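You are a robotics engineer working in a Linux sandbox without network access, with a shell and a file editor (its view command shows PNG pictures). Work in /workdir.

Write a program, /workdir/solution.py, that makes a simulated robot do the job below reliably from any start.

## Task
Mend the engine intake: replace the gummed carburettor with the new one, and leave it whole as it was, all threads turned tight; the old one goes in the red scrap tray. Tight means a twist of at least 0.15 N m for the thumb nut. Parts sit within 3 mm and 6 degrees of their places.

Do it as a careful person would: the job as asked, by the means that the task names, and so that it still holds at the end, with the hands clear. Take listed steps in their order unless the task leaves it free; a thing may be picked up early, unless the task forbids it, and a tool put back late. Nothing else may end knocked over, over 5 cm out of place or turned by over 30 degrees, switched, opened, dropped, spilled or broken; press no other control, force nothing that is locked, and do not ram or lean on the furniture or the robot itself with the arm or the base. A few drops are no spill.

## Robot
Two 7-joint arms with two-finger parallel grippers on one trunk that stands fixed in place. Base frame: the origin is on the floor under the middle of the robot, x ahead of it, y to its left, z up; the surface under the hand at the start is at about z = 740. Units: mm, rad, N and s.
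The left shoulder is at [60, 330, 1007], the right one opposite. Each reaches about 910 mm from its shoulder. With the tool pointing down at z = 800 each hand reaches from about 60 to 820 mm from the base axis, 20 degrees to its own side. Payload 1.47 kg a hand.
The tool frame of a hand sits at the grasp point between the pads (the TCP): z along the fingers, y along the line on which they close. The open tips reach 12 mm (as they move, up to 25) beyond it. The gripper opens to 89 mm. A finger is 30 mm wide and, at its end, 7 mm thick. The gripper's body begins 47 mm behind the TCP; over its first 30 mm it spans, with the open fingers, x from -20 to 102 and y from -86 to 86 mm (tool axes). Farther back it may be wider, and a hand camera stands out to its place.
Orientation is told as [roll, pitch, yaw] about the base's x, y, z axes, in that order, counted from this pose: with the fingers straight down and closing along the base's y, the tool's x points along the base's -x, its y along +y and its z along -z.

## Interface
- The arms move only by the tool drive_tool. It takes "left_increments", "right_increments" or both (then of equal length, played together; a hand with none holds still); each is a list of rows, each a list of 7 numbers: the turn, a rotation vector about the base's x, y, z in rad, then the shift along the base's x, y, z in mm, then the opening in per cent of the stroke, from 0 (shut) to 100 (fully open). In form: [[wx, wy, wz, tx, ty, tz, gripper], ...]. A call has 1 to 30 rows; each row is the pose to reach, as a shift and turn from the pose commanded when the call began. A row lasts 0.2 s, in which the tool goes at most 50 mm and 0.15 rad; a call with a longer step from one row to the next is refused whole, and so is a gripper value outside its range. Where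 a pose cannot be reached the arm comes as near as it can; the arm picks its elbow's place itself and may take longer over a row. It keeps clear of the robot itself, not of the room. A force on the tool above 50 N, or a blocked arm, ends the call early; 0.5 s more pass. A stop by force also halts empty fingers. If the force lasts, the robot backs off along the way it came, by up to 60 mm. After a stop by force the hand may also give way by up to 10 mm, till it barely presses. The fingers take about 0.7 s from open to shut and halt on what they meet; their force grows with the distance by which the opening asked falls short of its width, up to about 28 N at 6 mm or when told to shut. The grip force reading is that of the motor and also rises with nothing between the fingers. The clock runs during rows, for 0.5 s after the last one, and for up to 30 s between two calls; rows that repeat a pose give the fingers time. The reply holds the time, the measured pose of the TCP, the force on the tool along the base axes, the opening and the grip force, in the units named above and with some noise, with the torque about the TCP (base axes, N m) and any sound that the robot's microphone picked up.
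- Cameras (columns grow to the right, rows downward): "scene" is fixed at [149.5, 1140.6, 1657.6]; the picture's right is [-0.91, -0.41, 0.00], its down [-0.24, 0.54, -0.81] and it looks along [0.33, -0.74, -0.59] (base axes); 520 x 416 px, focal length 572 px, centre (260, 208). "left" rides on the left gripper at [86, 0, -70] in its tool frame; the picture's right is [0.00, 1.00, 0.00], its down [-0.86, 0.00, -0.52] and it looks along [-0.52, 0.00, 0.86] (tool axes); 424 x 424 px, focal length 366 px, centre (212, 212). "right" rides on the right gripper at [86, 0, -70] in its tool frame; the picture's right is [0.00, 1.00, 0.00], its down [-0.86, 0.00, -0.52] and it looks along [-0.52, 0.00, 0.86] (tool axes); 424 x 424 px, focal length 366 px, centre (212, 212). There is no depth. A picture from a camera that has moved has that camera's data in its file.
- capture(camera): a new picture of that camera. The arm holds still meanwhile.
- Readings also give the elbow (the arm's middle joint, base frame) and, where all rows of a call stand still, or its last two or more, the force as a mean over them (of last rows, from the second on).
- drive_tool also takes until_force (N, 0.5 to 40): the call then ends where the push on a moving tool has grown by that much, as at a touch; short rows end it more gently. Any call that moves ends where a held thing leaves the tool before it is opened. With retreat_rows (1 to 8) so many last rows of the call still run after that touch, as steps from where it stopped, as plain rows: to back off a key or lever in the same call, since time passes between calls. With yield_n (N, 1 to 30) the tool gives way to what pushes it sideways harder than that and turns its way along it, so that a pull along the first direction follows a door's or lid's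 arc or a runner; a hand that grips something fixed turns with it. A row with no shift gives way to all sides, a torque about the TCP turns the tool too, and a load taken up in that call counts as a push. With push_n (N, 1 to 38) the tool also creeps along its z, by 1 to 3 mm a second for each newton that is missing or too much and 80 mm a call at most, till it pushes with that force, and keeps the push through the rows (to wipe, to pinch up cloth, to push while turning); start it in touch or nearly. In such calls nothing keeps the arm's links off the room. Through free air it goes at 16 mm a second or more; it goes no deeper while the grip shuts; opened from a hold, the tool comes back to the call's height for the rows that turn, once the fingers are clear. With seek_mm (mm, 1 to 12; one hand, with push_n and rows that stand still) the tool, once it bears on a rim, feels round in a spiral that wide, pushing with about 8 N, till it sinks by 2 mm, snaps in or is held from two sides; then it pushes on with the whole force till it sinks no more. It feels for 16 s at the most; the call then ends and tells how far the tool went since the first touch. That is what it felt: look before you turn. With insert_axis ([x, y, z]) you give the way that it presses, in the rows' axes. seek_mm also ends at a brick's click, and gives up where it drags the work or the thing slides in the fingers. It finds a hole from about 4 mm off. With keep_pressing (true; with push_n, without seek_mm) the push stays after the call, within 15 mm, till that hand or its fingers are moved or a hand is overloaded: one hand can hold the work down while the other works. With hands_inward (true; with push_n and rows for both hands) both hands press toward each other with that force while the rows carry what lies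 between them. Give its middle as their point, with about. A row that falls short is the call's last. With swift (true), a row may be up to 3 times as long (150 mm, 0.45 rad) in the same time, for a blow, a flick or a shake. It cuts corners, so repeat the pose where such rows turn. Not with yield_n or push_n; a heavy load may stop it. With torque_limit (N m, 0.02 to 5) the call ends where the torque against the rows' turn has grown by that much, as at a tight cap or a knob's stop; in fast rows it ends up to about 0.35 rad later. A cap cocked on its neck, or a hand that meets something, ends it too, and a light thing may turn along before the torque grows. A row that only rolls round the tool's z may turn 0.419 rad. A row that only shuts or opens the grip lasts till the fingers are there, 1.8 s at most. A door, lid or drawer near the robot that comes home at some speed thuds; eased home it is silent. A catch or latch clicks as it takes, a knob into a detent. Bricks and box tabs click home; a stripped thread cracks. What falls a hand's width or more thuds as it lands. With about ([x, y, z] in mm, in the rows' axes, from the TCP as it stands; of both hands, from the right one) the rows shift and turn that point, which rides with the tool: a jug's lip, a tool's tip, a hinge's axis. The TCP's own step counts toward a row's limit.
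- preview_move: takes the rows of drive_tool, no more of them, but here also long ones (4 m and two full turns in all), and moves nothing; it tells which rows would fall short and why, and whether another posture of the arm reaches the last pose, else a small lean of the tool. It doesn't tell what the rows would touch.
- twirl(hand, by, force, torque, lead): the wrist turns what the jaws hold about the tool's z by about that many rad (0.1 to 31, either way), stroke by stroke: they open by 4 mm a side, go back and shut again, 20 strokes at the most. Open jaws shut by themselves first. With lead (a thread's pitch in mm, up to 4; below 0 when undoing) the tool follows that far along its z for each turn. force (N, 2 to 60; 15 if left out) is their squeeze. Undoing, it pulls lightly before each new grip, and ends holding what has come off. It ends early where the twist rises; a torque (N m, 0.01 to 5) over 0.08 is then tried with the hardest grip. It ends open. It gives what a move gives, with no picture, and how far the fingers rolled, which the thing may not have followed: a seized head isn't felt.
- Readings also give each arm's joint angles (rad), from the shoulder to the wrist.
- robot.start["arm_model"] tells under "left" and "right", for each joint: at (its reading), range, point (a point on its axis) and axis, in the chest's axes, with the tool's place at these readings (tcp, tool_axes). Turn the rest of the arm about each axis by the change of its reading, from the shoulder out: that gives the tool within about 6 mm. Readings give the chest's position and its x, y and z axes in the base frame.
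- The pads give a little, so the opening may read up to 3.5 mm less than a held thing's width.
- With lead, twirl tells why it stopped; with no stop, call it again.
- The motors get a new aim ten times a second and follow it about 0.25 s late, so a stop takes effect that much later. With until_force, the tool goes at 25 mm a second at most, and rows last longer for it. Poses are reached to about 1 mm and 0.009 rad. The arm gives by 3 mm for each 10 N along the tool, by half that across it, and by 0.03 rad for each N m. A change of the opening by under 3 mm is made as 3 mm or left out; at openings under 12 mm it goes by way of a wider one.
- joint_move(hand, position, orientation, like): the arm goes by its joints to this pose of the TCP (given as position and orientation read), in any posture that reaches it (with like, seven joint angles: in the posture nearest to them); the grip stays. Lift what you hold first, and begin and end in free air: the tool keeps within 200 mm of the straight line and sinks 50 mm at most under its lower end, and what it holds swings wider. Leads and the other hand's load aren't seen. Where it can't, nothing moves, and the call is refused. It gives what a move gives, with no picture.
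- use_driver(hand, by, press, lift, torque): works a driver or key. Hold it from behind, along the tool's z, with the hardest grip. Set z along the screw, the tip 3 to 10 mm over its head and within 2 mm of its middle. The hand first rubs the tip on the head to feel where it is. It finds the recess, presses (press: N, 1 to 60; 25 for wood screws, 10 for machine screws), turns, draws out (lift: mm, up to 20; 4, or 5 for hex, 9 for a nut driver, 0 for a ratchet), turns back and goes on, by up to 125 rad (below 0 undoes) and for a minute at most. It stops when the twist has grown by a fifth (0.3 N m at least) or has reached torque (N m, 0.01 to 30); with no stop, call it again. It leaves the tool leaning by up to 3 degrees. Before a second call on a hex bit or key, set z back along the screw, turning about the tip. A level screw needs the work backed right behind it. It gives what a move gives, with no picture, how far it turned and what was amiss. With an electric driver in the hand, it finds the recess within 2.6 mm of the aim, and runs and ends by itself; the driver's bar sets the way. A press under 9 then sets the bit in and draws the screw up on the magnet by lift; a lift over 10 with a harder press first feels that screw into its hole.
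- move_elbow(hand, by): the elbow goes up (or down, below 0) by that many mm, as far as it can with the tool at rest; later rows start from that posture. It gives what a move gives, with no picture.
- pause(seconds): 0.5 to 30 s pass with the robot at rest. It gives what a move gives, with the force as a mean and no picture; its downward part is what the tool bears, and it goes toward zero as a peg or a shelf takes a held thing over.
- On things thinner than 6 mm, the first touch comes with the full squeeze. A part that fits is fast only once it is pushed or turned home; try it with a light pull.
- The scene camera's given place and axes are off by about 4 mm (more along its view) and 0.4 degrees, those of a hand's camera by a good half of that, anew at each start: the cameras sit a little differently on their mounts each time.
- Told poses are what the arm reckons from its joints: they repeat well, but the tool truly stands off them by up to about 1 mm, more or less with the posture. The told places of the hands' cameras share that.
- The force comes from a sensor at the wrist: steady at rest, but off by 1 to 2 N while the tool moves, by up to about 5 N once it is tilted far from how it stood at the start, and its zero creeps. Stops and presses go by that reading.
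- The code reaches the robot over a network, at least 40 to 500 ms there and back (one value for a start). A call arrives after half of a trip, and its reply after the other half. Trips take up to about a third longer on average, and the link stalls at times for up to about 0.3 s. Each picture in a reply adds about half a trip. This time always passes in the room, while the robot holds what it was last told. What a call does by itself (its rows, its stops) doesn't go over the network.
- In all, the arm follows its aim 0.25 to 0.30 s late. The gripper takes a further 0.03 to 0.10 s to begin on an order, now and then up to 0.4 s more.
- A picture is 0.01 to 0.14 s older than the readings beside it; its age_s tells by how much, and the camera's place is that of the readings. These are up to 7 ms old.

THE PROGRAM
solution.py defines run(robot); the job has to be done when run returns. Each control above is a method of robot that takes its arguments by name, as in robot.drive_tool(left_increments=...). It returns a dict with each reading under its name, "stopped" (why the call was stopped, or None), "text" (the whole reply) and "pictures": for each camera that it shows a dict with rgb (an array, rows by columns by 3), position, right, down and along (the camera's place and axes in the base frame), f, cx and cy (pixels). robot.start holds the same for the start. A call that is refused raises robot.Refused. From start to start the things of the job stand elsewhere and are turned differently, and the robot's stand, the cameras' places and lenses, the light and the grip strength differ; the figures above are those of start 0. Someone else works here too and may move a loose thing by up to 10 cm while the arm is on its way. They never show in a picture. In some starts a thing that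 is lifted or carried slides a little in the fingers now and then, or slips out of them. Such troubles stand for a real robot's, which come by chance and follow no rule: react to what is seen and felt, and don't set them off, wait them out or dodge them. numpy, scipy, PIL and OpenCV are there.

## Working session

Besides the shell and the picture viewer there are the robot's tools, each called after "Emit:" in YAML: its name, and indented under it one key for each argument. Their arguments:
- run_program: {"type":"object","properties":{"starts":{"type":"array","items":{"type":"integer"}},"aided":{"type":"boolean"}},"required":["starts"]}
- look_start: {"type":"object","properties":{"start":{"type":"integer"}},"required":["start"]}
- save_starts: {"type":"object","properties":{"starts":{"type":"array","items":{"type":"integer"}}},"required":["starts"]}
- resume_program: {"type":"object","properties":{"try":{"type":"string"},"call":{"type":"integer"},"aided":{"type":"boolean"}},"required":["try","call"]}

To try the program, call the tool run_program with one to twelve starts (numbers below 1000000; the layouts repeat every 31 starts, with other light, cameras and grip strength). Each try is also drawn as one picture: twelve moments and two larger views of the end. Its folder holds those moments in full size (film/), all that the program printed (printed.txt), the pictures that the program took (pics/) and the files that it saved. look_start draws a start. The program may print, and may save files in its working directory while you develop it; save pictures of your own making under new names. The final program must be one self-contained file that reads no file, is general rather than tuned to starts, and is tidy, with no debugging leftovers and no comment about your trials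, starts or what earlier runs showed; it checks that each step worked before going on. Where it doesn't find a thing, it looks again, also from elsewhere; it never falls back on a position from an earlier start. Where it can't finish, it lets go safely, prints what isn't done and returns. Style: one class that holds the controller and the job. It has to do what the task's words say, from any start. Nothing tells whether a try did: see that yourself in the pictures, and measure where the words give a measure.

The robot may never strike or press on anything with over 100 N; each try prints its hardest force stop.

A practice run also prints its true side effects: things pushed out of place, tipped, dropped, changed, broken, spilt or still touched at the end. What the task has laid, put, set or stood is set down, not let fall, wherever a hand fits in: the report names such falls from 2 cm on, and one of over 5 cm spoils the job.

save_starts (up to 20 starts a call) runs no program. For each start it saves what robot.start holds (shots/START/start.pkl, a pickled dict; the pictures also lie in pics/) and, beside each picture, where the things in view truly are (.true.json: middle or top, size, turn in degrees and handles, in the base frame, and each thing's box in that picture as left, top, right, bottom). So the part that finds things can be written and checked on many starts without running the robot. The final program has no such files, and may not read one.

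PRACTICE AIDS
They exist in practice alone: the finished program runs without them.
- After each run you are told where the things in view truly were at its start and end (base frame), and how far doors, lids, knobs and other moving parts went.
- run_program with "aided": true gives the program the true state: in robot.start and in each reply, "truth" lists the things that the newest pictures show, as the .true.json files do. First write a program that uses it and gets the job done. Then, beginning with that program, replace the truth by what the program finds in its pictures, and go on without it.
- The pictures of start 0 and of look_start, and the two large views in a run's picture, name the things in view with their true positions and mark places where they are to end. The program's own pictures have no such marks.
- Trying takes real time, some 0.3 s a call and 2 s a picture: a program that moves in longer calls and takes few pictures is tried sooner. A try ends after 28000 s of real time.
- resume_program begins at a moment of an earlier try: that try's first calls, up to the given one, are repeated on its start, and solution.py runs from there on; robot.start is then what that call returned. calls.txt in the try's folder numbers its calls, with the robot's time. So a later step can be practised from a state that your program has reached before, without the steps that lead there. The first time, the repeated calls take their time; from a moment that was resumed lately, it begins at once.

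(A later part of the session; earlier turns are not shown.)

```bash
cd /workdir && cat dev/lib.py && cat dev/grid.py && cat dev/summ.py && python3 dev/summ.py && ls runs runs/013_start3
```

```text
import numpy as np, cv2, pickle, time
from scipy.spatial.transform import Rotation as Rot
R0=np.diag([-1.,1.,-1.])
def Rof(rpy): return Rot.from_euler('xyz',rpy).as_matrix()@R0
def rpy_of(R): return Rot.from_matrix(R@R0.T).as_euler('xyz')
class Arm:
    def __init__(s,robot,hand):
        s.r=robot; s.h=hand; s.last=robot.start; s.sync(); s.g=s.last[hand+'_grip_width']/0.89; s.g=min(100,s.g)
    def sync(s):
        s.p=np.array(s.last[s.h+'_position'],float); s.R=Rof(s.last[s.h+'_orientation'])
    def show(s,tag=''):
        d=s.last;h=s.h
        print(tag,'t=%.1f'%d['time_s'],d[h+'_position'],d[h+'_orientation'],'F',d[h+'_force'],'T',d[h+'_wrist_torque'],'w',d[h+'_grip_width'],d[h+'_grasp_force'],'stop',d['stopped'],'pics',list(d.get('pictures',{})),'q',d[h+'_joint angles'])
        extra=[l for l in d['text'].split('\n') if not l.startswith(('left_','right_','time_s','chest'))]
        if extra: print('     >>',extra)
    def move(s,p=None,R=None,g=None,step=40,rstep=0.14,hold=0,tag='',**kw):
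        p=s.p if p is None else np.array(p,float); R=s.R if R is None else R
        if g is not None: s.g=g
        while True:
            dp=p-s.p; w=Rot.from_matrix(R@s.R.T).as_rotvec()
            n=max(1,int(np.ceil(max(np.linalg.norm(dp)/step,np.linalg.norm(w)/rstep))))
            m=min(n,30-hold)
            rows=[list(w*k/n)+list(dp*k/n)+[s.g] for k in range(1,m+1)]
            rows+=[rows[-1]]*hold
            s.last=s.r.drive_tool(**{s.h+'_increments':[[float(x) for x in r] for r in rows]},**kw)
            s.p=s.p+dp*m/n; s.R=Rot.from_rotvec(w*m/n).as_matrix()@s.R
            if s.last['stopped']: s.sync(); break
            if m==n: break
        s.show(tag); return s.last
    def snap(s,name,cam=None):
        d=s.r.capture(camera=cam or s.h); p=d['pictures'][cam or s.h]
        pickle.dump(d,open(name+'.pkl','wb')); return d
    def lookat(s,target,dist,az,el,**kw):
        # camera looks at target from azimuth az (direction of view), elevation el (deg below horizontal)
        az,el=np.radians([az,el])
        along=np.array([np.cos(az)*np.cos(el),np.sin(az)*np.cos(el),-np.sin(el)])
        right=np.array([-np.sin(az),np.cos(az),0]); down=np.cross(along,right)
        C=np.array([[0,1,0],[-0.8557,0,-0.5176],[-0.5176,0,0.8557]]).T
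        R=np.array([right,down,along]).T@C.T
        p=np.array(target)-dist*along-R@np.array([86,0,-70])
        return s.move(p,R,**kw)
    def call(s,name,tag='',**kw):
        s.last=getattr(s.r,name)(**kw); s.sync(); s.show(tag or name); return s.last
    def truth(s,cam='scene'):
        d=s.r.capture(camera=cam)
        for t in d.get('truth',{}).get('things',[]) if isinstance(d.get('truth'),dict) else d.get('truth',[]):
            print('      T',t['name'],t.get('centre',t.get('top')),t['yaw'],t.get('tilt'),t.get('foot_top_z'),t['size'])
def G(w): return max(0,min(100,w/0.89))
def Rz(a): return Rof([0,0,a])
class Kin:
    def __init__(s,start,hand):
        m=start['arm_model'][hand]; s.at=np.array(m['at']); s.rng=np.array(m['range'])
        C=np.array(start['chest axes']).T; o=np.array(start['chest position'])
        s.pt=np.array(m['point'])@C.T+o; s.ax=np.array(m['axis'])@C.T; s.ax/=np.linalg.norm(s.ax,axis=1)[:,None]
        s.tcp=C@np.array(m['tcp'])+o; s.R=Rot.from_matrix(C@np.array(m['tool_axes']).T).as_matrix()
    def fk(s,q):
        R=np.eye(3);t=np.zeros(3);P=[];A=[]
        for i in range(7):
            p=R@s.pt[i]+t;a=R@s.ax[i];P.append(p);A.append(a)
            Q=cv2.Rodrigues(a*(q[i]-s.at[i]))[0];R=Q@R;t=Q@(t-p)+p
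        return R@s.tcp+t,R@s.R,np.array(P),np.array(A)
class Arm2(Arm):
    def __init__(s,robot,hand):
        super().__init__(robot,hand); s.sg=1 if hand=='left' else -1
    def q(s): return np.array(s.last[s.h+'_joint angles'])
    def pos(s): return np.array(s.last[s.h+'_position'])
    def show(s,tag=''):
        d=s.last;h=s.h
        print(tag,'t=%.1f'%d['time_s'],d[h+'_position'],d[h+'_orientation'],'F',d[h+'_force'],'T',d[h+'_wrist_torque'],'w',d[h+'_grip_width'],d[h+'_grasp_force'],'q',d[h+'_joint angles'])
        extra=[l for l in d['text'].split('\n') if not l.startswith(('left_','right_','time_s','chest','left joints','right joints','stops so far'))]
        if extra: print('     >>',extra)
    def yaw(s):
        y=rpy_of(s.R)[2]; c=s.sg*(s.q()[6]+2.8)
        return c+(y-c+np.pi)%(2*np.pi)-np.pi
    def rows(s,rows,tag='',**kw):
        rows=np.array(rows,float)
        s.last=s.r.drive_tool(**{s.h+'_increments':rows.tolist()},**kw)
        s.p=s.p+rows[-1,3:6]; s.R=Rot.from_rotvec(rows[-1,:3]).as_matrix()@s.R; s.g=rows[-1,6]
        if s.last['stopped']: s.sync()
        s.show(tag); return s.last
    def go(s,p,yaw,g=None,tag=''):
        if g is not None: s.g=g
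        p=np.array(p,float); dy=yaw-s.yaw()
        w0=Rot.from_matrix(Rz(s.yaw())@s.R.T).as_rotvec()
        if abs(dy)>0.5 and np.linalg.norm(p-s.p)/45<abs(dy)/0.14:
            if np.linalg.norm(w0)>1e-3: s.move(R=Rz(s.yaw()))
            n=int(np.ceil(abs(dy)/0.41)); s.rows([[0,0,dy*k/n,0,0,0,s.g] for k in range(1,n+1)],tag='roll')
        return s.move(p,Rz(yaw),tag=tag,step=45)
    def settle(s,p,n=3,tol=0.2):
        for i in range(n):
            e=np.array(p)-s.pos()
            if np.abs(e).max()<tol: break
            s.move(s.p+e,tag='settle')
    def unscrew(s):
        for k in range(10):
            d=-s.sg*2.85-s.q()[6]; d*=s.sg
            n=int(np.ceil(abs(d)/0.41))
            s.rows([[0,0,0,0,0,0,G(33)]]+[[0,0,d*i/n,0,0,0,G(33)] for i in range(1,n+1)]+[[0,0,d,0,0,0,0]],tag='back')
            d=5.7;n=14
            r=s.rows([[0,0,d*i/n,0,0,d*i/n/6.283,0] for i in range(1,n+1)]+[[0,0,d,0,0,d/6.283+3.5,0]]*2,tag='turn')
            if r[s.h+'_force'][2]>-2: return True
            s.rows([[0,0,0,0,0,-3.5,0]],tag='relax')
def tr(L,names,cam='scene'):
    d=L.r.capture(camera=cam)
    for t in d.get('truth',[]):
        if any(n in t['name'] for n in names): print('      T',t['name'],t.get('centre',t.get('top')),t['yaw'],t.get('tilt'),t.get('foot_top_z'))
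import sys,pickle,numpy as np,cv2
# usage: grid.py out cols scale files...
out,cols,sc=sys.argv[1],int(sys.argv[2]),float(sys.argv[3])
ims=[]
for f in sys.argv[4:]:
    if f.endswith('.pkl'):
        d=pickle.load(open(f,'rb')); im=list(d['pictures'].values())[0]['rgb'][:,:,::-1]
    else: im=cv2.imread(f)
    im=cv2.resize(im,None,fx=sc,fy=sc,interpolation=cv2.INTER_CUBIC)
    cv2.putText(im,f.split('/')[-1][:-4],(5,18),0,0.6,(255,0,255),2)
    ims.append(im)
H=max(i.shape[0] for i in ims);W=max(i.shape[1] for i in ims)
ims=[np.pad(i,((0,H-i.shape[0]),(0,W-i.shape[1]),(0,0))) for i in ims]
while len(ims)%cols: ims.append(np.zeros_like(ims[0]))
cv2.imwrite(out,np.vstack([np.hstack(ims[i:i+cols]) for i in range(0,len(ims),cols)]))
import json,pickle,glob
for s in range(31):
    T={}
    for c in ['scene','left','right']:
        for t in json.load(open(f'shots/{s}/pics/000_{c}.true.json'))['things']:
            k=(t['name'],tuple(t.get('centre',t.get('top'))))
            T[k]=t
    d=pickle.load(open(f'shots/{s}/start.pkl','rb'))
    print('==',s,d['left_position'],d['right_position'],d['pictures']['scene']['position'],d['pictures']['scene']['f'],d['pictures']['left']['f'],d['pictures']['left']['rgb'].shape)
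    for k,t in T.items():
        print('   ',k,t['size'],t['yaw'],t.get('foot_top_z'),t.get('tilt'))
== 0 [320.3, 225.5, 1160.6] [462.4, -18.8, 1107.0] [ 149.5 1140.6 1657.6] 571.5 366.2 (424, 424, 3)
    ('heat insulator', (620.0, 130.0, 809.0)) [72.0, 36.0, 14.0] -90.0 [802.0, 816.0] 0
    ('new carburettor', (550.0, 299.0, 765.0)) [72.0, 68.0, 50.0] -73.0 [740.0, 790.0] 0
    ('filter base', (620.0, 130.0, 874.0)) [113.0, 59.0, 17.0] -90.0 [866.0, 883.0] 0
    ('air cleaner cover', (620.0, 130.0, 891.0)) [113.0, 59.0, 38.0] -90.0 [871.0, 910.0] 0
    ('thumb nut', (620.0, 157.0, 919.0)) [25.0, 25.0, 18.0] -90.0 [910.0, 928.0] 0
    ('thumb nut', (620.0, 103.0, 919.0)) [25.0, 25.0, 18.0] -90.0 [910.0, 928.0] 0
    ('gummed carburettor', (611.0, 130.0, 841.0)) [72.0, 68.0, 50.0] -90.0 [816.0, 866.0] 0
    ('red scrap tray', (651.0, 446.0, 744.0)) [138.0, 108.0] -87.0 None None
== 1 [379.0, 97.7, 1205.8] [331.1, -207.5, 1212.9] [    3.7 -1142.2  1720.5] 571.5 366.2 (424, 424, 3)
    ('heat insulator', (670.0, -220.0, 809.0)) [72.0, 36.0, 14.0] -90.0 [802.0, 816.0] 0
    ('new carburettor', (745.0, -101.0, 765.0)) [72.0, 68.0, 50.0] -60.0 [740.0, 790.0] 0
    ('filter base', (670.0, -220.0, 874.0)) [113.0, 59.0, 17.0] -90.0 [866.0, 883.0] 0
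    ('air cleaner cover', (670.0, -220.0, 891.0)) [113.0, 59.0, 38.0] -90.0 [871.0, 910.0] 0
    ('thumb nut', (670.0, -193.0, 919.0)) [25.0, 25.0, 18.0] -90.0 [910.0, 928.0] 0
    ('thumb nut', (670.0, -247.0, 919.0)) [25.0, 25.0, 18.0] -90.0 [910.0, 928.0] 0
    ('gummed carburettor', (661.0, -220.0, 841.0)) [72.0, 68.0, 50.0] -90.0 [816.0, 866.0] 0
    ('red scrap tray', (642.0, 172.0, 744.0)) [138.0, 108.0] -95.0 None None
== 2 [383.1, 82.1, 1184.8] [343.2, -188.7, 1136.3] [ 231.3 -601.1 1677.5] 571.5 366.2 (424, 424, 3)
    ('heat insulator', (570.0, -120.0, 809.0)) [72.0, 36.0, 14.0] -90.0 [802.0, 816.0] 0
    ('new carburettor', (446.0, -95.0, 765.0)) [72.0, 68.0, 50.0] 172.0 [740.0, 790.0] 0
    ('filter base', (570.0, -120.0, 874.0)) [113.0, 59.0, 17.0] -90.0 [866.0, 883.0] 0
    ('air cleaner cover', (570.0, -120.0, 891.0)) [113.0, 59.0, 38.0] -90.0 [871.0, 910.0] 0
    ('thumb nut', (570.0, -93.0, 919.0)) [25.0, 25.0, 18.0] -90.0 [910.0, 928.0] 0
    ('thumb nut', (570.0, -147.0, 919.0)) [25.0, 25.0, 18.0] -90.0 [910.0, 928.0] 0
    ('gummed carburettor', (561.0, -120.0, 841.0)) [72.0, 68.0, 50.0] -90.0 [816.0, 866.0] 0
    ('red scrap tray', (687.0, 135.0, 744.0)) [138.0, 108.0] -88.0 None None
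== 3 [349.3, 303.3, 1158.4] [461.7, -29.5, 1120.7] [1043.   967.4 1475.2] 501.0 366.2 (424, 424, 3)
    ('heat insulator', (680.0, 270.0, 809.0)) [72.0, 36.0, 14.0] 90.0 [802.0, 816.0] 0
    ('new carburettor', (872.0, 111.0, 765.0)) [72.0, 68.0, 50.0] 167.0 [740.0, 790.0] 0
    ('filter base', (680.0, 270.0, 874.0)) [113.0, 59.0, 17.0] 90.0 [866.0, 883.0] 0
    ('air cleaner cover', (680.0, 270.0, 891.0)) [113.0, 59.0, 38.0] 90.0 [871.0, 910.0] 0
    ('thumb nut', (680.0, 243.0, 919.0)) [25.0, 25.0, 18.0] 90.0 [910.0, 928.0] 0
    ('thumb nut', (680.0, 297.0, 919.0)) [25.0, 25.0, 18.0] 90.0 [910.0, 928.0] 0
    ('gummed carburettor', (689.0, 270.0, 841.0)) [72.0, 68.0, 50.0] 90.0 [816.0, 866.0] 0
    ('red scrap tray', (607.0, -106.0, 744.0)) [138.0, 108.0] 99.0 None None
    ('scrap tray', (607.0, -106.0, 757.0)) [150.0, 120.0, 35.0] 99.0 [740.0, 775.0] 0
    ('leaflet', (424.0, 550.0, 873.0)) [420.0, 193.0, 265.0] 92.0 [740.0, 1005.0] 0
== 4 [366.9, 136.9, 1125.8] [358.8, -156.7, 1142.8] [  130.1 -1094.7  1765. ] 571.5 366.2 (424, 424, 3)
    ('heat insulator', (670.0, -120.0, 809.0)) [72.0, 36.0, 14.0] -90.0 [802.0, 816.0] 0
    ('new carburettor', (715.0, 77.0, 765.0)) [72.0, 68.0, 50.0] 137.0 [740.0, 790.0] 0
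    ('filter base', (670.0, -120.0, 874.0)) [113.0, 59.0, 17.0] -90.0 [866.0, 883.0] 0
    ('air cleaner cover', (670.0, -120.0, 891.0)) [113.0, 59.0, 38.0] -90.0 [871.0, 910.0] 0
    ('thumb nut', (670.0, -93.0, 919.0)) [25.0, 25.0, 18.0] -90.0 [910.0, 928.0] 0
    ('thumb nut', (670.0, -147.0, 919.0)) [25.0, 25.0, 18.0] -90.0 [910.0, 928.0] 0
    ('gummed carburettor', (661.0, -120.0, 841.0)) [72.0, 68.0, 50.0] -90.0 [816.0, 866.0] 0
    ('red scrap tray', (723.0, 243.0, 744.0)) [138.0, 108.0] -58.0 None None
== 5 [361.4, 150.3, 1116.2] [344.2, -186.1, 1203.1] [ 206.1  559.3 1629.5] 469.0 366.2 (424, 424, 3)
    ('heat insulator', (670.0, -120.0, 809.0)) [72.0, 36.0, 14.0] -90.0 [802.0, 816.0] 0
    ('new carburettor', (639.0, 71.0, 765.0)) [72.0, 68.0, 50.0] 20.0 [740.0, 790.0] 0
    ('filter base', (670.0, -120.0, 874.0)) [113.0, 59.0, 17.0] -90.0 [866.0, 883.0] 0
    ('air cleaner cover', (670.0, -120.0, 891.0)) [113.0, 59.0, 38.0] -90.0 [871.0, 910.0] 0
    ('thumb nut', (670.0, -93.0, 919.0)) [25.0, 25.0, 18.0] -90.0 [910.0, 928.0] 0
    ('thumb nut', (670.0, -147.0, 919.0)) [25.0, 25.0, 18.0] -90.0 [910.0, 928.0] 0
    ('gummed carburettor', (661.0, -120.0, 841.0)) [72.0, 68.0, 50.0] -90.0 [816.0, 866.0] 0
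    ('red scrap tray', (650.0, 280.0, 744.0)) [138.0, 108.0] -73.0 None None
== 6 [372.7, 119.1, 1174.3] [434.4, -256.2, 1160.9] [ 229.8 -816.1 1985.3] 571.5 366.2 (424, 424, 3)
    ('heat insulator', (670.0, -120.0, 809.0)) [72.0, 36.0, 14.0] -90.0 [802.0, 816.0] 0
    ('new carburettor', (565.0, -26.0, 765.0)) [72.0, 68.0, 50.0] 72.0 [740.0, 790.0] 0
    ('filter base', (670.0, -120.0, 874.0)) [113.0, 59.0, 17.0] -90.0 [866.0, 883.0] 0
    ('air cleaner cover', (670.0, -120.0, 891.0)) [113.0, 59.0, 38.0] -90.0 [871.0, 910.0] 0
    ('thumb nut', (670.0, -93.0, 919.0)) [25.0, 25.0, 18.0] -90.0 [910.0, 928.0] 0
    ('thumb nut', (670.0, -147.0, 919.0)) [25.0, 25.0, 18.0] -90.0 [910.0, 928.0] 0
    ('gummed carburettor', (661.0, -120.0, 841.0)) [72.0, 68.0, 50.0] -90.0 [816.0, 866.0] 0
    ('red scrap tray', (549.0, 182.0, 744.0)) [138.0, 108.0] -108.0 None None
== 7 [384.4, 73.7, 1105.8] [352.9, -169.4, 1148.5] [ 258.5 -510.5 1692.3] 571.5 366.2 (424, 424, 3)
    ('heat insulator', (670.0, -120.0, 809.0)) [72.0, 36.0, 14.0] -90.0 [802.0, 816.0] 0
    ('new carburettor', (755.0, 88.0, 765.0)) [72.0, 68.0, 50.0] -85.0 [740.0, 790.0] 0
    ('filter base', (670.0, -120.0, 874.0)) [113.0, 59.0, 17.0] -90.0 [866.0, 883.0] 0
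    ('air cleaner cover', (670.0, -120.0, 891.0)) [113.0, 59.0, 38.0] -90.0 [871.0, 910.0] 0
    ('thumb nut', (670.0, -93.0, 919.0)) [25.0, 25.0, 18.0] -90.0 [910.0, 928.0] 0
    ('thumb nut', (670.0, -147.0, 919.0)) [25.0, 25.0, 18.0] -90.0 [910.0, 928.0] 0
    ('gummed carburettor', (661.0, -120.0, 841.0)) [72.0, 68.0, 50.0] -90.0 [816.0, 866.0] 0
    ('red scrap tray', (577.0, 124.0, 744.0)) [138.0, 108.0] 102.0 None None
    ('scrap tray', (577.0, 124.0, 757.0)) [150.0, 120.0, 35.0] 102.0 [740.0, 775.0] 0
== 8 [370.3, 277.8, 1128.1] [460.1, -52.2, 1119.9] [ 302.8 -970.7 1892.1] 571.5 366.2 (424, 424, 3)
    ('heat insulator', (570.0, 80.0, 809.0)) [72.0, 36.0, 14.0] -90.0 [802.0, 816.0] 0
    ('new carburettor', (675.0, 215.0, 765.0)) [72.0, 68.0, 50.0] 92.0 [740.0, 790.0] 0
    ('filter base', (570.0, 80.0, 874.0)) [113.0, 59.0, 17.0] -90.0 [866.0, 883.0] 0
    ('air cleaner cover', (570.0, 80.0, 891.0)) [113.0, 59.0, 38.0] -90.0 [871.0, 910.0] 0
    ('thumb nut', (570.0, 107.0, 919.0)) [25.0, 25.0, 18.0] -90.0 [910.0, 928.0] 0
    ('thumb nut', (570.0, 53.0, 919.0)) [25.0, 25.0, 18.0] -90.0 [910.0, 928.0] 0
    ('gummed carburettor', (561.0, 80.0, 841.0)) [72.0, 68.0, 50.0] -90.0 [816.0, 866.0] 0
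    ('red scrap tray', (439.0, 452.0, 744.0)) [138.0, 108.0] -107.0 None None
    ('scrap tray', (439.0, 452.0, 757.0)) [150.0, 120.0, 35.0] -107.0 [740.0, 775.0] 0
== 9 [346.7, 181.8, 1113.5] [379.8, -95.8, 1176.9] [ 196.5 -765.9 1599.1] 504.7 366.2 (424, 424, 3)
    ('heat insulator', (570.0, -20.0, 809.0)) [72.0, 36.0, 14.0] -90.0 [802.0, 816.0] 0
< truncated lines 220-257 >
...27.9] [ 112.6 -841.5 1542. ] 538.2 366.2 (424, 424, 3)
    ('heat insulator', (670.0, -120.0, 809.0)) [72.0, 36.0, 14.0] -90.0 [802.0, 816.0] 0
    ('new carburettor', (707.0, 9.0, 765.0)) [72.0, 68.0, 50.0] 153.0 [740.0, 790.0] 0
    ('filter base', (670.0, -120.0, 874.0)) [113.0, 59.0, 17.0] -90.0 [866.0, 883.0] 0
    ('air cleaner cover', (670.0, -120.0, 891.0)) [113.0, 59.0, 38.0] -90.0 [871.0, 910.0] 0
    ('thumb nut', (670.0, -93.0, 919.0)) [25.0, 25.0, 18.0] -90.0 [910.0, 928.0] 0
    ('thumb nut', (670.0, -147.0, 919.0)) [25.0, 25.0, 18.0] -90.0 [910.0, 928.0] 0
    ('gummed carburettor', (661.0, -120.0, 841.0)) [72.0, 68.0, 50.0] -90.0 [816.0, 866.0] 0
    ('red scrap tray', (509.0, 72.0, 744.0)) [138.0, 108.0] -92.0 None None
== 14 [373.5, 119.5, 1178.5] [340.4, -193.5, 1212.9] [  11.4  965.8 1625. ] 571.5 366.2 (424, 424, 3)
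    ('heat insulator', (570.0, -120.0, 809.0)) [72.0, 36.0, 14.0] -90.0 [802.0, 816.0] 0
    ('new carburettor', (640.0, 40.0, 765.0)) [72.0, 68.0, 50.0] -83.0 [740.0, 790.0] 0
    ('filter base', (570.0, -120.0, 874.0)) [113.0, 59.0, 17.0] -90.0 [866.0, 883.0] 0
    ('air cleaner cover', (570.0, -120.0, 891.0)) [113.0, 59.0, 38.0] -90.0 [871.0, 910.0] 0
    ('thumb nut', (570.0, -93.0, 919.0)) [25.0, 25.0, 18.0] -90.0 [910.0, 928.0] 0
    ('thumb nut', (570.0, -147.0, 919.0)) [25.0, 25.0, 18.0] -90.0 [910.0, 928.0] 0
    ('gummed carburettor', (561.0, -120.0, 841.0)) [72.0, 68.0, 50.0] -90.0 [816.0, 866.0] 0
    ('red scrap tray', (432.0, 254.0, 744.0)) [138.0, 108.0] -63.0 None None
== 15 [334.5, 203.4, 1142.0] [379.8, -95.5, 1118.4] [ -16.8 1004.8 1605.6] 571.5 366.2 (424, 424, 3)
    ('heat insulator', (570.0, -20.0, 809.0)) [72.0, 36.0, 14.0] -90.0 [802.0, 816.0] 0
    ('new carburettor', (469.0, 44.0, 765.0)) [72.0, 68.0, 50.0] -14.0 [740.0, 790.0] 0
    ('filter base', (570.0, -20.0, 874.0)) [113.0, 59.0, 17.0] -90.0 [866.0, 883.0] 0
    ('air cleaner cover', (570.0, -20.0, 891.0)) [113.0, 59.0, 38.0] -90.0 [871.0, 910.0] 0
    ('thumb nut', (570.0, 7.0, 919.0)) [25.0, 25.0, 18.0] -90.0 [910.0, 928.0] 0
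    ('thumb nut', (570.0, -47.0, 919.0)) [25.0, 25.0, 18.0] -90.0 [910.0, 928.0] 0
    ('gummed carburettor', (561.0, -20.0, 841.0)) [72.0, 68.0, 50.0] -90.0 [816.0, 866.0] 0
    ('red scrap tray', (596.0, 325.0, 744.0)) [138.0, 108.0] -116.0 None None
== 16 [365.3, 142.2, 1103.7] [336.0, -200.7, 1184.2] [  243.2 -1084.8  1830.1] 571.5 366.2 (424, 424, 3)
    ('heat insulator', (670.0, -120.0, 809.0)) [72.0, 36.0, 14.0] -90.0 [802.0, 816.0] 0
    ('new carburettor', (568.0, -76.0, 765.0)) [72.0, 68.0, 50.0] -116.0 [740.0, 790.0] 0
    ('filter base', (670.0, -120.0, 874.0)) [113.0, 59.0, 17.0] -90.0 [866.0, 883.0] 0
    ('air cleaner cover', (670.0, -120.0, 891.0)) [113.0, 59.0, 38.0] -90.0 [871.0, 910.0] 0
    ('thumb nut', (670.0, -93.0, 919.0)) [25.0, 25.0, 18.0] -90.0 [910.0, 928.0] 0
    ('thumb nut', (670.0, -147.0, 919.0)) [25.0, 25.0, 18.0] -90.0 [910.0, 928.0] 0
    ('gummed carburettor', (661.0, -120.0, 841.0)) [72.0, 68.0, 50.0] -90.0 [816.0, 866.0] 0
    ('red scrap tray', (583.0, 193.0, 744.0)) [138.0, 108.0] -104.0 None None
    ('scrap tray', (583.0, 193.0, 757.0)) [150.0, 120.0, 35.0] -104.0 [740.0, 775.0] 0
== 17 [355.7, 164.4, 1159.8] [372.2, -121.6, 1149.6] [ 463.1 -788.5 1564.1] 478.8 366.2 (424, 424, 3)
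    ('heat insulator', (570.0, -20.0, 809.0)) [72.0, 36.0, 14.0] -90.0 [802.0, 816.0] 0
    ('new carburettor', (512.0, 127.0, 765.0)) [72.0, 68.0, 50.0] 67.0 [740.0, 790.0] 0
    ('filter base', (570.0, -20.0, 874.0)) [113.0, 59.0, 17.0] -90.0 [866.0, 883.0] 0
    ('air cleaner cover', (570.0, -20.0, 891.0)) [113.0, 59.0, 38.0] -90.0 [871.0, 910.0] 0
    ('thumb nut', (570.0, 7.0, 919.0)) [25.0, 25.0, 18.0] -90.0 [910.0, 928.0] 0
    ('thumb nut', (570.0, -47.0, 919.0)) [25.0, 25.0, 18.0] -90.0 [910.0, 928.0] 0
    ('gummed carburettor', (561.0, -20.0, 841.0)) [72.0, 68.0, 50.0] -90.0 [816.0, 866.0] 0
    ('red scrap tray', (495.0, 355.0, 744.0)) [138.0, 108.0] -123.0 None None
== 18 [340.9, 191.8, 1188.2] [363.1, -146.5, 1173.2] [ 325.1  522.9 1669.8] 450.0 366.2 (424, 424, 3)
    ('heat insulator', (570.0, -20.0, 809.0)) [72.0, 36.0, 14.0] -90.0 [802.0, 816.0] 0
    ('new carburettor', (535.0, 108.0, 765.0)) [72.0, 68.0, 50.0] 73.0 [740.0, 790.0] 0
    ('filter base', (570.0, -20.0, 874.0)) [113.0, 59.0, 17.0] -90.0 [866.0, 883.0] 0
    ('air cleaner cover', (570.0, -20.0, 891.0)) [113.0, 59.0, 38.0] -90.0 [871.0, 910.0] 0
    ('thumb nut', (570.0, 7.0, 919.0)) [25.0, 25.0, 18.0] -90.0 [910.0, 928.0] 0
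    ('thumb nut', (570.0, -47.0, 919.0)) [25.0, 25.0, 18.0] -90.0 [910.0, 928.0] 0
    ('gummed carburettor', (561.0, -20.0, 841.0)) [72.0, 68.0, 50.0] -90.0 [816.0, 866.0] 0
    ('red scrap tray', (510.0, 265.0, 744.0)) [138.0, 108.0] -94.0 None None
== 19 [353.6, 297.7, 1187.6] [384.1, -76.2, 1150.3] [ 124.8 -797.3 1769.6] 571.5 366.2 (424, 424, 3)
    ('heat insulator', (570.0, 80.0, 809.0)) [72.0, 36.0, 14.0] -90.0 [802.0, 816.0] 0
    ('new carburettor', (597.0, 258.0, 765.0)) [72.0, 68.0, 50.0] 53.0 [740.0, 790.0] 0
    ('filter base', (570.0, 80.0, 874.0)) [113.0, 59.0, 17.0] -90.0 [866.0, 883.0] 0
    ('air cleaner cover', (570.0, 80.0, 891.0)) [113.0, 59.0, 38.0] -90.0 [871.0, 910.0] 0
    ('thumb nut', (570.0, 107.0, 919.0)) [25.0, 25.0, 18.0] -90.0 [910.0, 928.0] 0
    ('thumb nut', (570.0, 53.0, 919.0)) [25.0, 25.0, 18.0] -90.0 [910.0, 928.0] 0
    ('gummed carburettor', (561.0, 80.0, 841.0)) [72.0, 68.0, 50.0] -90.0 [816.0, 866.0] 0
    ('red scrap tray', (592.0, 453.0, 744.0)) [138.0, 108.0] -109.0 None None
== 20 [294.4, 258.4, 1183.0] [317.8, -40.9, 1155.9] [ 110.5 -486.5 1594.9] 571.5 366.2 (424, 424, 3)
    ('heat insulator', (570.0, 80.0, 809.0)) [72.0, 36.0, 14.0] -90.0 [802.0, 816.0] 0
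    ('new carburettor', (709.0, 229.0, 765.0)) [72.0, 68.0, 50.0] -30.0 [740.0, 790.0] 0
    ('filter base', (570.0, 80.0, 874.0)) [113.0, 59.0, 17.0] -90.0 [866.0, 883.0] 0
    ('air cleaner cover', (570.0, 80.0, 891.0)) [113.0, 59.0, 38.0] -90.0 [871.0, 910.0] 0
    ('thumb nut', (570.0, 107.0, 919.0)) [25.0, 25.0, 18.0] -90.0 [910.0, 928.0] 0
    ('thumb nut', (570.0, 53.0, 919.0)) [25.0, 25.0, 18.0] -90.0 [910.0, 928.0] 0
    ('gummed carburettor', (561.0, 80.0, 841.0)) [72.0, 68.0, 50.0] -90.0 [816.0, 866.0] 0
    ('red scrap tray', (436.0, 361.0, 744.0)) [138.0, 108.0] -60.0 None None
== 21 [288.6, 265.1, 1183.4] [386.0, -62.0, 1190.2] [ 231.4  573.6 1719.1] 571.5 366.2 (424, 424, 3)
    ('heat insulator', (620.0, 130.0, 809.0)) [72.0, 36.0, 14.0] -90.0 [802.0, 816.0] 0
    ('new carburettor', (516.0, 247.0, 765.0)) [72.0, 68.0, 50.0] -87.0 [740.0, 790.0] 0
    ('filter base', (620.0, 130.0, 874.0)) [113.0, 59.0, 17.0] -90.0 [866.0, 883.0] 0
    ('air cleaner cover', (620.0, 130.0, 891.0)) [113.0, 59.0, 38.0] -90.0 [871.0, 910.0] 0
    ('thumb nut', (620.0, 157.0, 919.0)) [25.0, 25.0, 18.0] -90.0 [910.0, 928.0] 0
    ('thumb nut', (620.0, 103.0, 919.0)) [25.0, 25.0, 18.0] -90.0 [910.0, 928.0] 0
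    ('gummed carburettor', (611.0, 130.0, 841.0)) [72.0, 68.0, 50.0] -90.0 [816.0, 866.0] 0
    ('red scrap tray', (747.0, 377.0, 744.0)) [138.0, 108.0] -123.0 None None
== 22 [434.9, 469.4, 1168.6] [390.4, 33.1, 1104.6] [ 210.4  198.  1908.7] 440.2 366.2 (424, 424, 3)
    ('heat insulator', (570.0, 180.0, 809.0)) [72.0, 36.0, 14.0] -90.0 [802.0, 816.0] 0
    ('new carburettor', (540.0, 357.0, 765.0)) [72.0, 68.0, 50.0] -26.0 [740.0, 790.0] 0
    ('filter base', (570.0, 180.0, 874.0)) [113.0, 59.0, 17.0] -90.0 [866.0, 883.0] 0
    ('air cleaner cover', (570.0, 180.0, 891.0)) [113.0, 59.0, 38.0] -90.0 [871.0, 910.0] 0
    ('thumb nut', (570.0, 207.0, 919.0)) [25.0, 25.0, 18.0] -90.0 [910.0, 928.0] 0
    ('thumb nut', (570.0, 153.0, 919.0)) [25.0, 25.0, 18.0] -90.0 [910.0, 928.0] 0
    ('gummed carburettor', (561.0, 180.0, 841.0)) [72.0, 68.0, 50.0] -90.0 [816.0, 866.0] 0
    ('red scrap tray', (429.0, 523.0, 744.0)) [138.0, 108.0] -80.0 None None
    ('scrap tray', (429.0, 523.0, 757.0)) [150.0, 120.0, 35.0] -80.0 [740.0, 775.0] 0
== 23 [371.3, 125.0, 1159.9] [335.8, -201.5, 1202.8] [ -33.6 -938.1 1702.8] 571.5 366.2 (424, 424, 3)
    ('heat insulator', (570.0, -120.0, 809.0)) [72.0, 36.0, 14.0] -90.0 [802.0, 816.0] 0
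    ('new carburettor', (443.0, -37.0, 765.0)) [72.0, 68.0, 50.0] 98.0 [740.0, 790.0] 0
    ('filter base', (570.0, -120.0, 874.0)) [113.0, 59.0, 17.0] -90.0 [866.0, 883.0] 0
    ('air cleaner cover', (570.0, -120.0, 891.0)) [113.0, 59.0, 38.0] -90.0 [871.0, 910.0] 0
    ('thumb nut', (570.0, -93.0, 919.0)) [25.0, 25.0, 18.0] -90.0 [910.0, 928.0] 0
    ('thumb nut', (570.0, -147.0, 919.0)) [25.0, 25.0, 18.0] -90.0 [910.0, 928.0] 0
    ('gummed carburettor', (561.0, -120.0, 841.0)) [72.0, 68.0, 50.0] -90.0 [816.0, 866.0] 0
    ('red scrap tray', (540.0, 117.0, 744.0)) [138.0, 108.0] -91.0 None None
    ('scrap tray', (540.0, 117.0, 757.0)) [150.0, 120.0, 35.0] -91.0 [740.0, 775.0] 0
== 24 [350.0, 175.8, 1205.1] [362.3, -149.2, 1105.7] [ 446.3 -731.8 1639.7] 556.2 366.2 (424, 424, 3)
    ('heat insulator', (620.0, -70.0, 809.0)) [72.0, 36.0, 14.0] -90.0 [802.0, 816.0] 0
    ('new carburettor', (700.0, 103.0, 765.0)) [72.0, 68.0, 50.0] -11.0 [740.0, 790.0] 0
    ('filter base', (620.0, -70.0, 874.0)) [113.0, 59.0, 17.0] -90.0 [866.0, 883.0] 0
    ('air cleaner cover', (620.0, -70.0, 891.0)) [113.0, 59.0, 38.0] -90.0 [871.0, 910.0] 0
    ('thumb nut', (620.0, -43.0, 919.0)) [25.0, 25.0, 18.0] -90.0 [910.0, 928.0] 0
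    ('thumb nut', (620.0, -97.0, 919.0)) [25.0, 25.0, 18.0] -90.0 [910.0, 928.0] 0
    ('gummed carburettor', (611.0, -70.0, 841.0)) [72.0, 68.0, 50.0] -90.0 [816.0, 866.0] 0
    ('red scrap tray', (543.0, 302.0, 744.0)) [138.0, 108.0] -61.0 None None
== 25 [412.6, 349.4, 1128.8] [383.5, -77.6, 1164.3] [ 163.3 -623.1 1474.4] 478.2 366.2 (424, 424, 3)
    ('heat insulator', (620.0, 130.0, 809.0)) [72.0, 36.0, 14.0] -90.0 [802.0, 816.0] 0
    ('new carburettor', (781.0, 246.0, 765.0)) [72.0, 68.0, 50.0] 95.0 [740.0, 790.0] 0
    ('filter base', (620.0, 130.0, 874.0)) [113.0, 59.0, 17.0] -90.0 [866.0, 883.0] 0
    ('air cleaner cover', (620.0, 130.0, 891.0)) [113.0, 59.0, 38.0] -90.0 [871.0, 910.0] 0
    ('thumb nut', (620.0, 157.0, 919.0)) [25.0, 25.0, 18.0] -90.0 [910.0, 928.0] 0
    ('thumb nut', (620.0, 103.0, 919.0)) [25.0, 25.0, 18.0] -90.0 [910.0, 928.0] 0
    ('gummed carburettor', (611.0, 130.0, 841.0)) [72.0, 68.0, 50.0] -90.0 [816.0, 866.0] 0
    ('red scrap tray', (590.0, 480.0, 744.0)) [138.0, 108.0] -91.0 None None
    ('scrap tray', (590.0, 480.0, 757.0)) [150.0, 120.0, 35.0] -91.0 [740.0, 775.0] 0
== 26 [340.1, 194.8, 1192.6] [386.2, -65.2, 1193.0] [ 252.3  740.8 1552.6] 461.6 366.2 (424, 424, 3)
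    ('heat insulator', (570.0, 80.0, 809.0)) [72.0, 36.0, 14.0] -90.0 [802.0, 816.0] 0
    ('new carburettor', (471.0, 105.0, 765.0)) [72.0, 68.0, 50.0] 139.0 [740.0, 790.0] 0
    ('filter base', (570.0, 80.0, 874.0)) [113.0, 59.0, 17.0] -90.0 [866.0, 883.0] 0
    ('air cleaner cover', (570.0, 80.0, 891.0)) [113.0, 59.0, 38.0] -90.0 [871.0, 910.0] 0
    ('thumb nut', (570.0, 107.0, 919.0)) [25.0, 25.0, 18.0] -90.0 [910.0, 928.0] 0
    ('thumb nut', (570.0, 53.0, 919.0)) [25.0, 25.0, 18.0] -90.0 [910.0, 928.0] 0
    ('gummed carburettor', (561.0, 80.0, 841.0)) [72.0, 68.0, 50.0] -90.0 [816.0, 866.0] 0
    ('red scrap tray', (364.0, 320.0, 744.0)) [138.0, 108.0] 178.0 None None
== 27 [367.5, 135.5, 1141.2] [358.3, -157.7, 1175.3] [ 260.8 -780.9 1465.5] 477.1 366.2 (424, 424, 3)
    ('heat insulator', (570.0, -20.0, 809.0)) [72.0, 36.0, 14.0] -90.0 [802.0, 816.0] 0
    ('new carburettor', (582.0, 137.0, 765.0)) [72.0, 68.0, 50.0] -122.0 [740.0, 790.0] 0
    ('filter base', (570.0, -20.0, 874.0)) [113.0, 59.0, 17.0] -90.0 [866.0, 883.0] 0
    ('air cleaner cover', (570.0, -20.0, 891.0)) [113.0, 59.0, 38.0] -90.0 [871.0, 910.0] 0
    ('thumb nut', (570.0, 7.0, 919.0)) [25.0, 25.0, 18.0] -90.0 [910.0, 928.0] 0
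    ('thumb nut', (570.0, -47.0, 919.0)) [25.0, 25.0, 18.0] -90.0 [910.0, 928.0] 0
    ('gummed carburettor', (561.0, -20.0, 841.0)) [72.0, 68.0, 50.0] -90.0 [816.0, 866.0] 0
    ('red scrap tray', (509.0, 300.0, 744.0)) [138.0, 108.0] -125.0 None None
    ('scrap tray', (509.0, 300.0, 757.0)) [150.0, 120.0, 35.0] -125.0 [740.0, 775.0] 0
== 28 [362.9, 147.1, 1132.6] [369.8, -129.0, 1175.9] [  73.9  790.1 1802.7] 571.5 366.2 (424, 424, 3)
    ('heat insulator', (620.0, -70.0, 809.0)) [72.0, 36.0, 14.0] -90.0 [802.0, 816.0] 0
    ('new carburettor', (499.0, 97.0, 765.0)) [72.0, 68.0, 50.0] 31.0 [740.0, 790.0] 0
    ('filter base', (620.0, -70.0, 874.0)) [113.0, 59.0, 17.0] -90.0 [866.0, 883.0] 0
    ('air cleaner cover', (620.0, -70.0, 891.0)) [113.0, 59.0, 38.0] -90.0 [871.0, 910.0] 0
    ('thumb nut', (620.0, -43.0, 919.0)) [25.0, 25.0, 18.0] -90.0 [910.0, 928.0] 0
    ('thumb nut', (620.0, -97.0, 919.0)) [25.0, 25.0, 18.0] -90.0 [910.0, 928.0] 0
    ('gummed carburettor', (611.0, -70.0, 841.0)) [72.0, 68.0, 50.0] -90.0 [816.0, 866.0] 0
    ('red scrap tray', (627.0, 282.0, 744.0)) [138.0, 108.0] -69.0 None None
== 29 [384.1, 77.2, 1201.7] [357.8, -159.2, 1177.1] [  -74.2 -1065.7  1604. ] 571.5 366.2 (424, 424, 3)
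    ('heat insulator', (670.0, -120.0, 809.0)) [72.0, 36.0, 14.0] -90.0 [802.0, 816.0] 0
    ('new carburettor', (806.0, -20.0, 765.0)) [72.0, 68.0, 50.0] 43.0 [740.0, 790.0] 0
    ('filter base', (670.0, -120.0, 874.0)) [113.0, 59.0, 17.0] -90.0 [866.0, 883.0] 0
    ('air cleaner cover', (670.0, -120.0, 891.0)) [113.0, 59.0, 38.0] -90.0 [871.0, 910.0] 0
    ('thumb nut', (670.0, -93.0, 919.0)) [25.0, 25.0, 18.0] -90.0 [910.0, 928.0] 0
    ('thumb nut', (670.0, -147.0, 919.0)) [25.0, 25.0, 18.0] -90.0 [910.0, 928.0] 0
    ('gummed carburettor', (661.0, -120.0, 841.0)) [72.0, 68.0, 50.0] -90.0 [816.0, 866.0] 0
    ('red scrap tray', (711.0, 158.0, 744.0)) [138.0, 108.0] -77.0 None None
== 30 [374.9, 113.3, 1106.6] [363.6, -144.1, 1157.3] [   9.4 -902.6 1764.9] 571.5 366.2 (424, 424, 3)
    ('heat insulator', (620.0, -70.0, 809.0)) [72.0, 36.0, 14.0] -90.0 [802.0, 816.0] 0
    ('new carburettor', (628.0, 73.0, 765.0)) [72.0, 68.0, 50.0] 37.0 [740.0, 790.0] 0
    ('filter base', (620.0, -70.0, 874.0)) [113.0, 59.0, 17.0] -90.0 [866.0, 883.0] 0
    ('air cleaner cover', (620.0, -70.0, 891.0)) [113.0, 59.0, 38.0] -90.0 [871.0, 910.0] 0
    ('thumb nut', (620.0, -43.0, 919.0)) [25.0, 25.0, 18.0] -90.0 [910.0, 928.0] 0
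    ('thumb nut', (620.0, -97.0, 919.0)) [25.0, 25.0, 18.0] -90.0 [910.0, 928.0] 0
    ('gummed carburettor', (611.0, -70.0, 841.0)) [72.0, 68.0, 50.0] -90.0 [816.0, 866.0] 0
    ('red scrap tray', (684.0, 308.0, 744.0)) [138.0, 108.0] -95.0 None None
runs:
002_start1
004_start0
005_start0
006_start0
007_start0
008_start0
009_start0
010_start0
011_start0
012_start0
013_start10
013_start18
013_start22
013_start29
013_start3
013_start6

runs/013_start3:
c1.pkl
calls.txt
e0.pkl
e1.pkl
e2.pkl
e3.pkl
e4.pkl
e5.pkl
e6.pkl
film
film.png
pics
printed.txt
s0.pkl
solution.py
t0.pkl
t1.pkl
```

```bash
cd /workdir && python3 dev/grid.py view/a.png 4 1.0 runs/013_start3/{e0,e1,e2,e3,e4,e5,e6,s0,c1,t0,t1}.pkl && python3 dev/grid.py view/b.png 4 1.0 runs/013_start6/{e0,e1,e2,e3,e4,e5,e6,s0,c0,c1,t0,t1}.pkl; ls runs/013_start*/
```

```text
runs/013_start10/:
c0.pkl
c1.pkl
calls.txt
e0.pkl
e1.pkl
e2.pkl
e3.pkl
e4.pkl
e5.pkl
e6.pkl
film
film.png
pics
printed.txt
s0.pkl
solution.py
t0.pkl
t1.pkl

runs/013_start18/:
c0.pkl
c1.pkl
calls.txt
e0.pkl
e1.pkl
e2.pkl
e3.pkl
e4.pkl
e5.pkl
e6.pkl
film
film.png
pics
printed.txt
s0.pkl
solution.py
t0.pkl
t1.pkl

runs/013_start22/:
c0.pkl
c1.pkl
calls.txt
e0.pkl
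e1.pkl
e2.pkl
e3.pkl
e4.pkl
e5.pkl
e6.pkl
film
film.png
pics
printed.txt
s0.pkl
solution.py
t0.pkl
t1.pkl

runs/013_start29/:
c0.pkl
c1.pkl
calls.txt
e0.pkl
e1.pkl
e2.pkl
e3.pkl
e4.pkl
e5.pkl
e6.pkl
film
film.png
pics
printed.txt
s0.pkl
solution.py
t0.pkl
t1.pkl

runs/013_start3/:
c1.pkl
calls.txt
e0.pkl
e1.pkl
e2.pkl
e3.pkl
e4.pkl
e5.pkl
e6.pkl
film
film.png
pics
printed.txt
s0.pkl
solution.py
t0.pkl
t1.pkl

runs/013_start6/:
c0.pkl
c1.pkl
calls.txt
e0.pkl
e1.pkl
e2.pkl
e3.pkl
e4.pkl
e5.pkl
e6.pkl
film
film.png
pics
printed.txt
s0.pkl
solution.py
t0.pkl
t1.pkl
```

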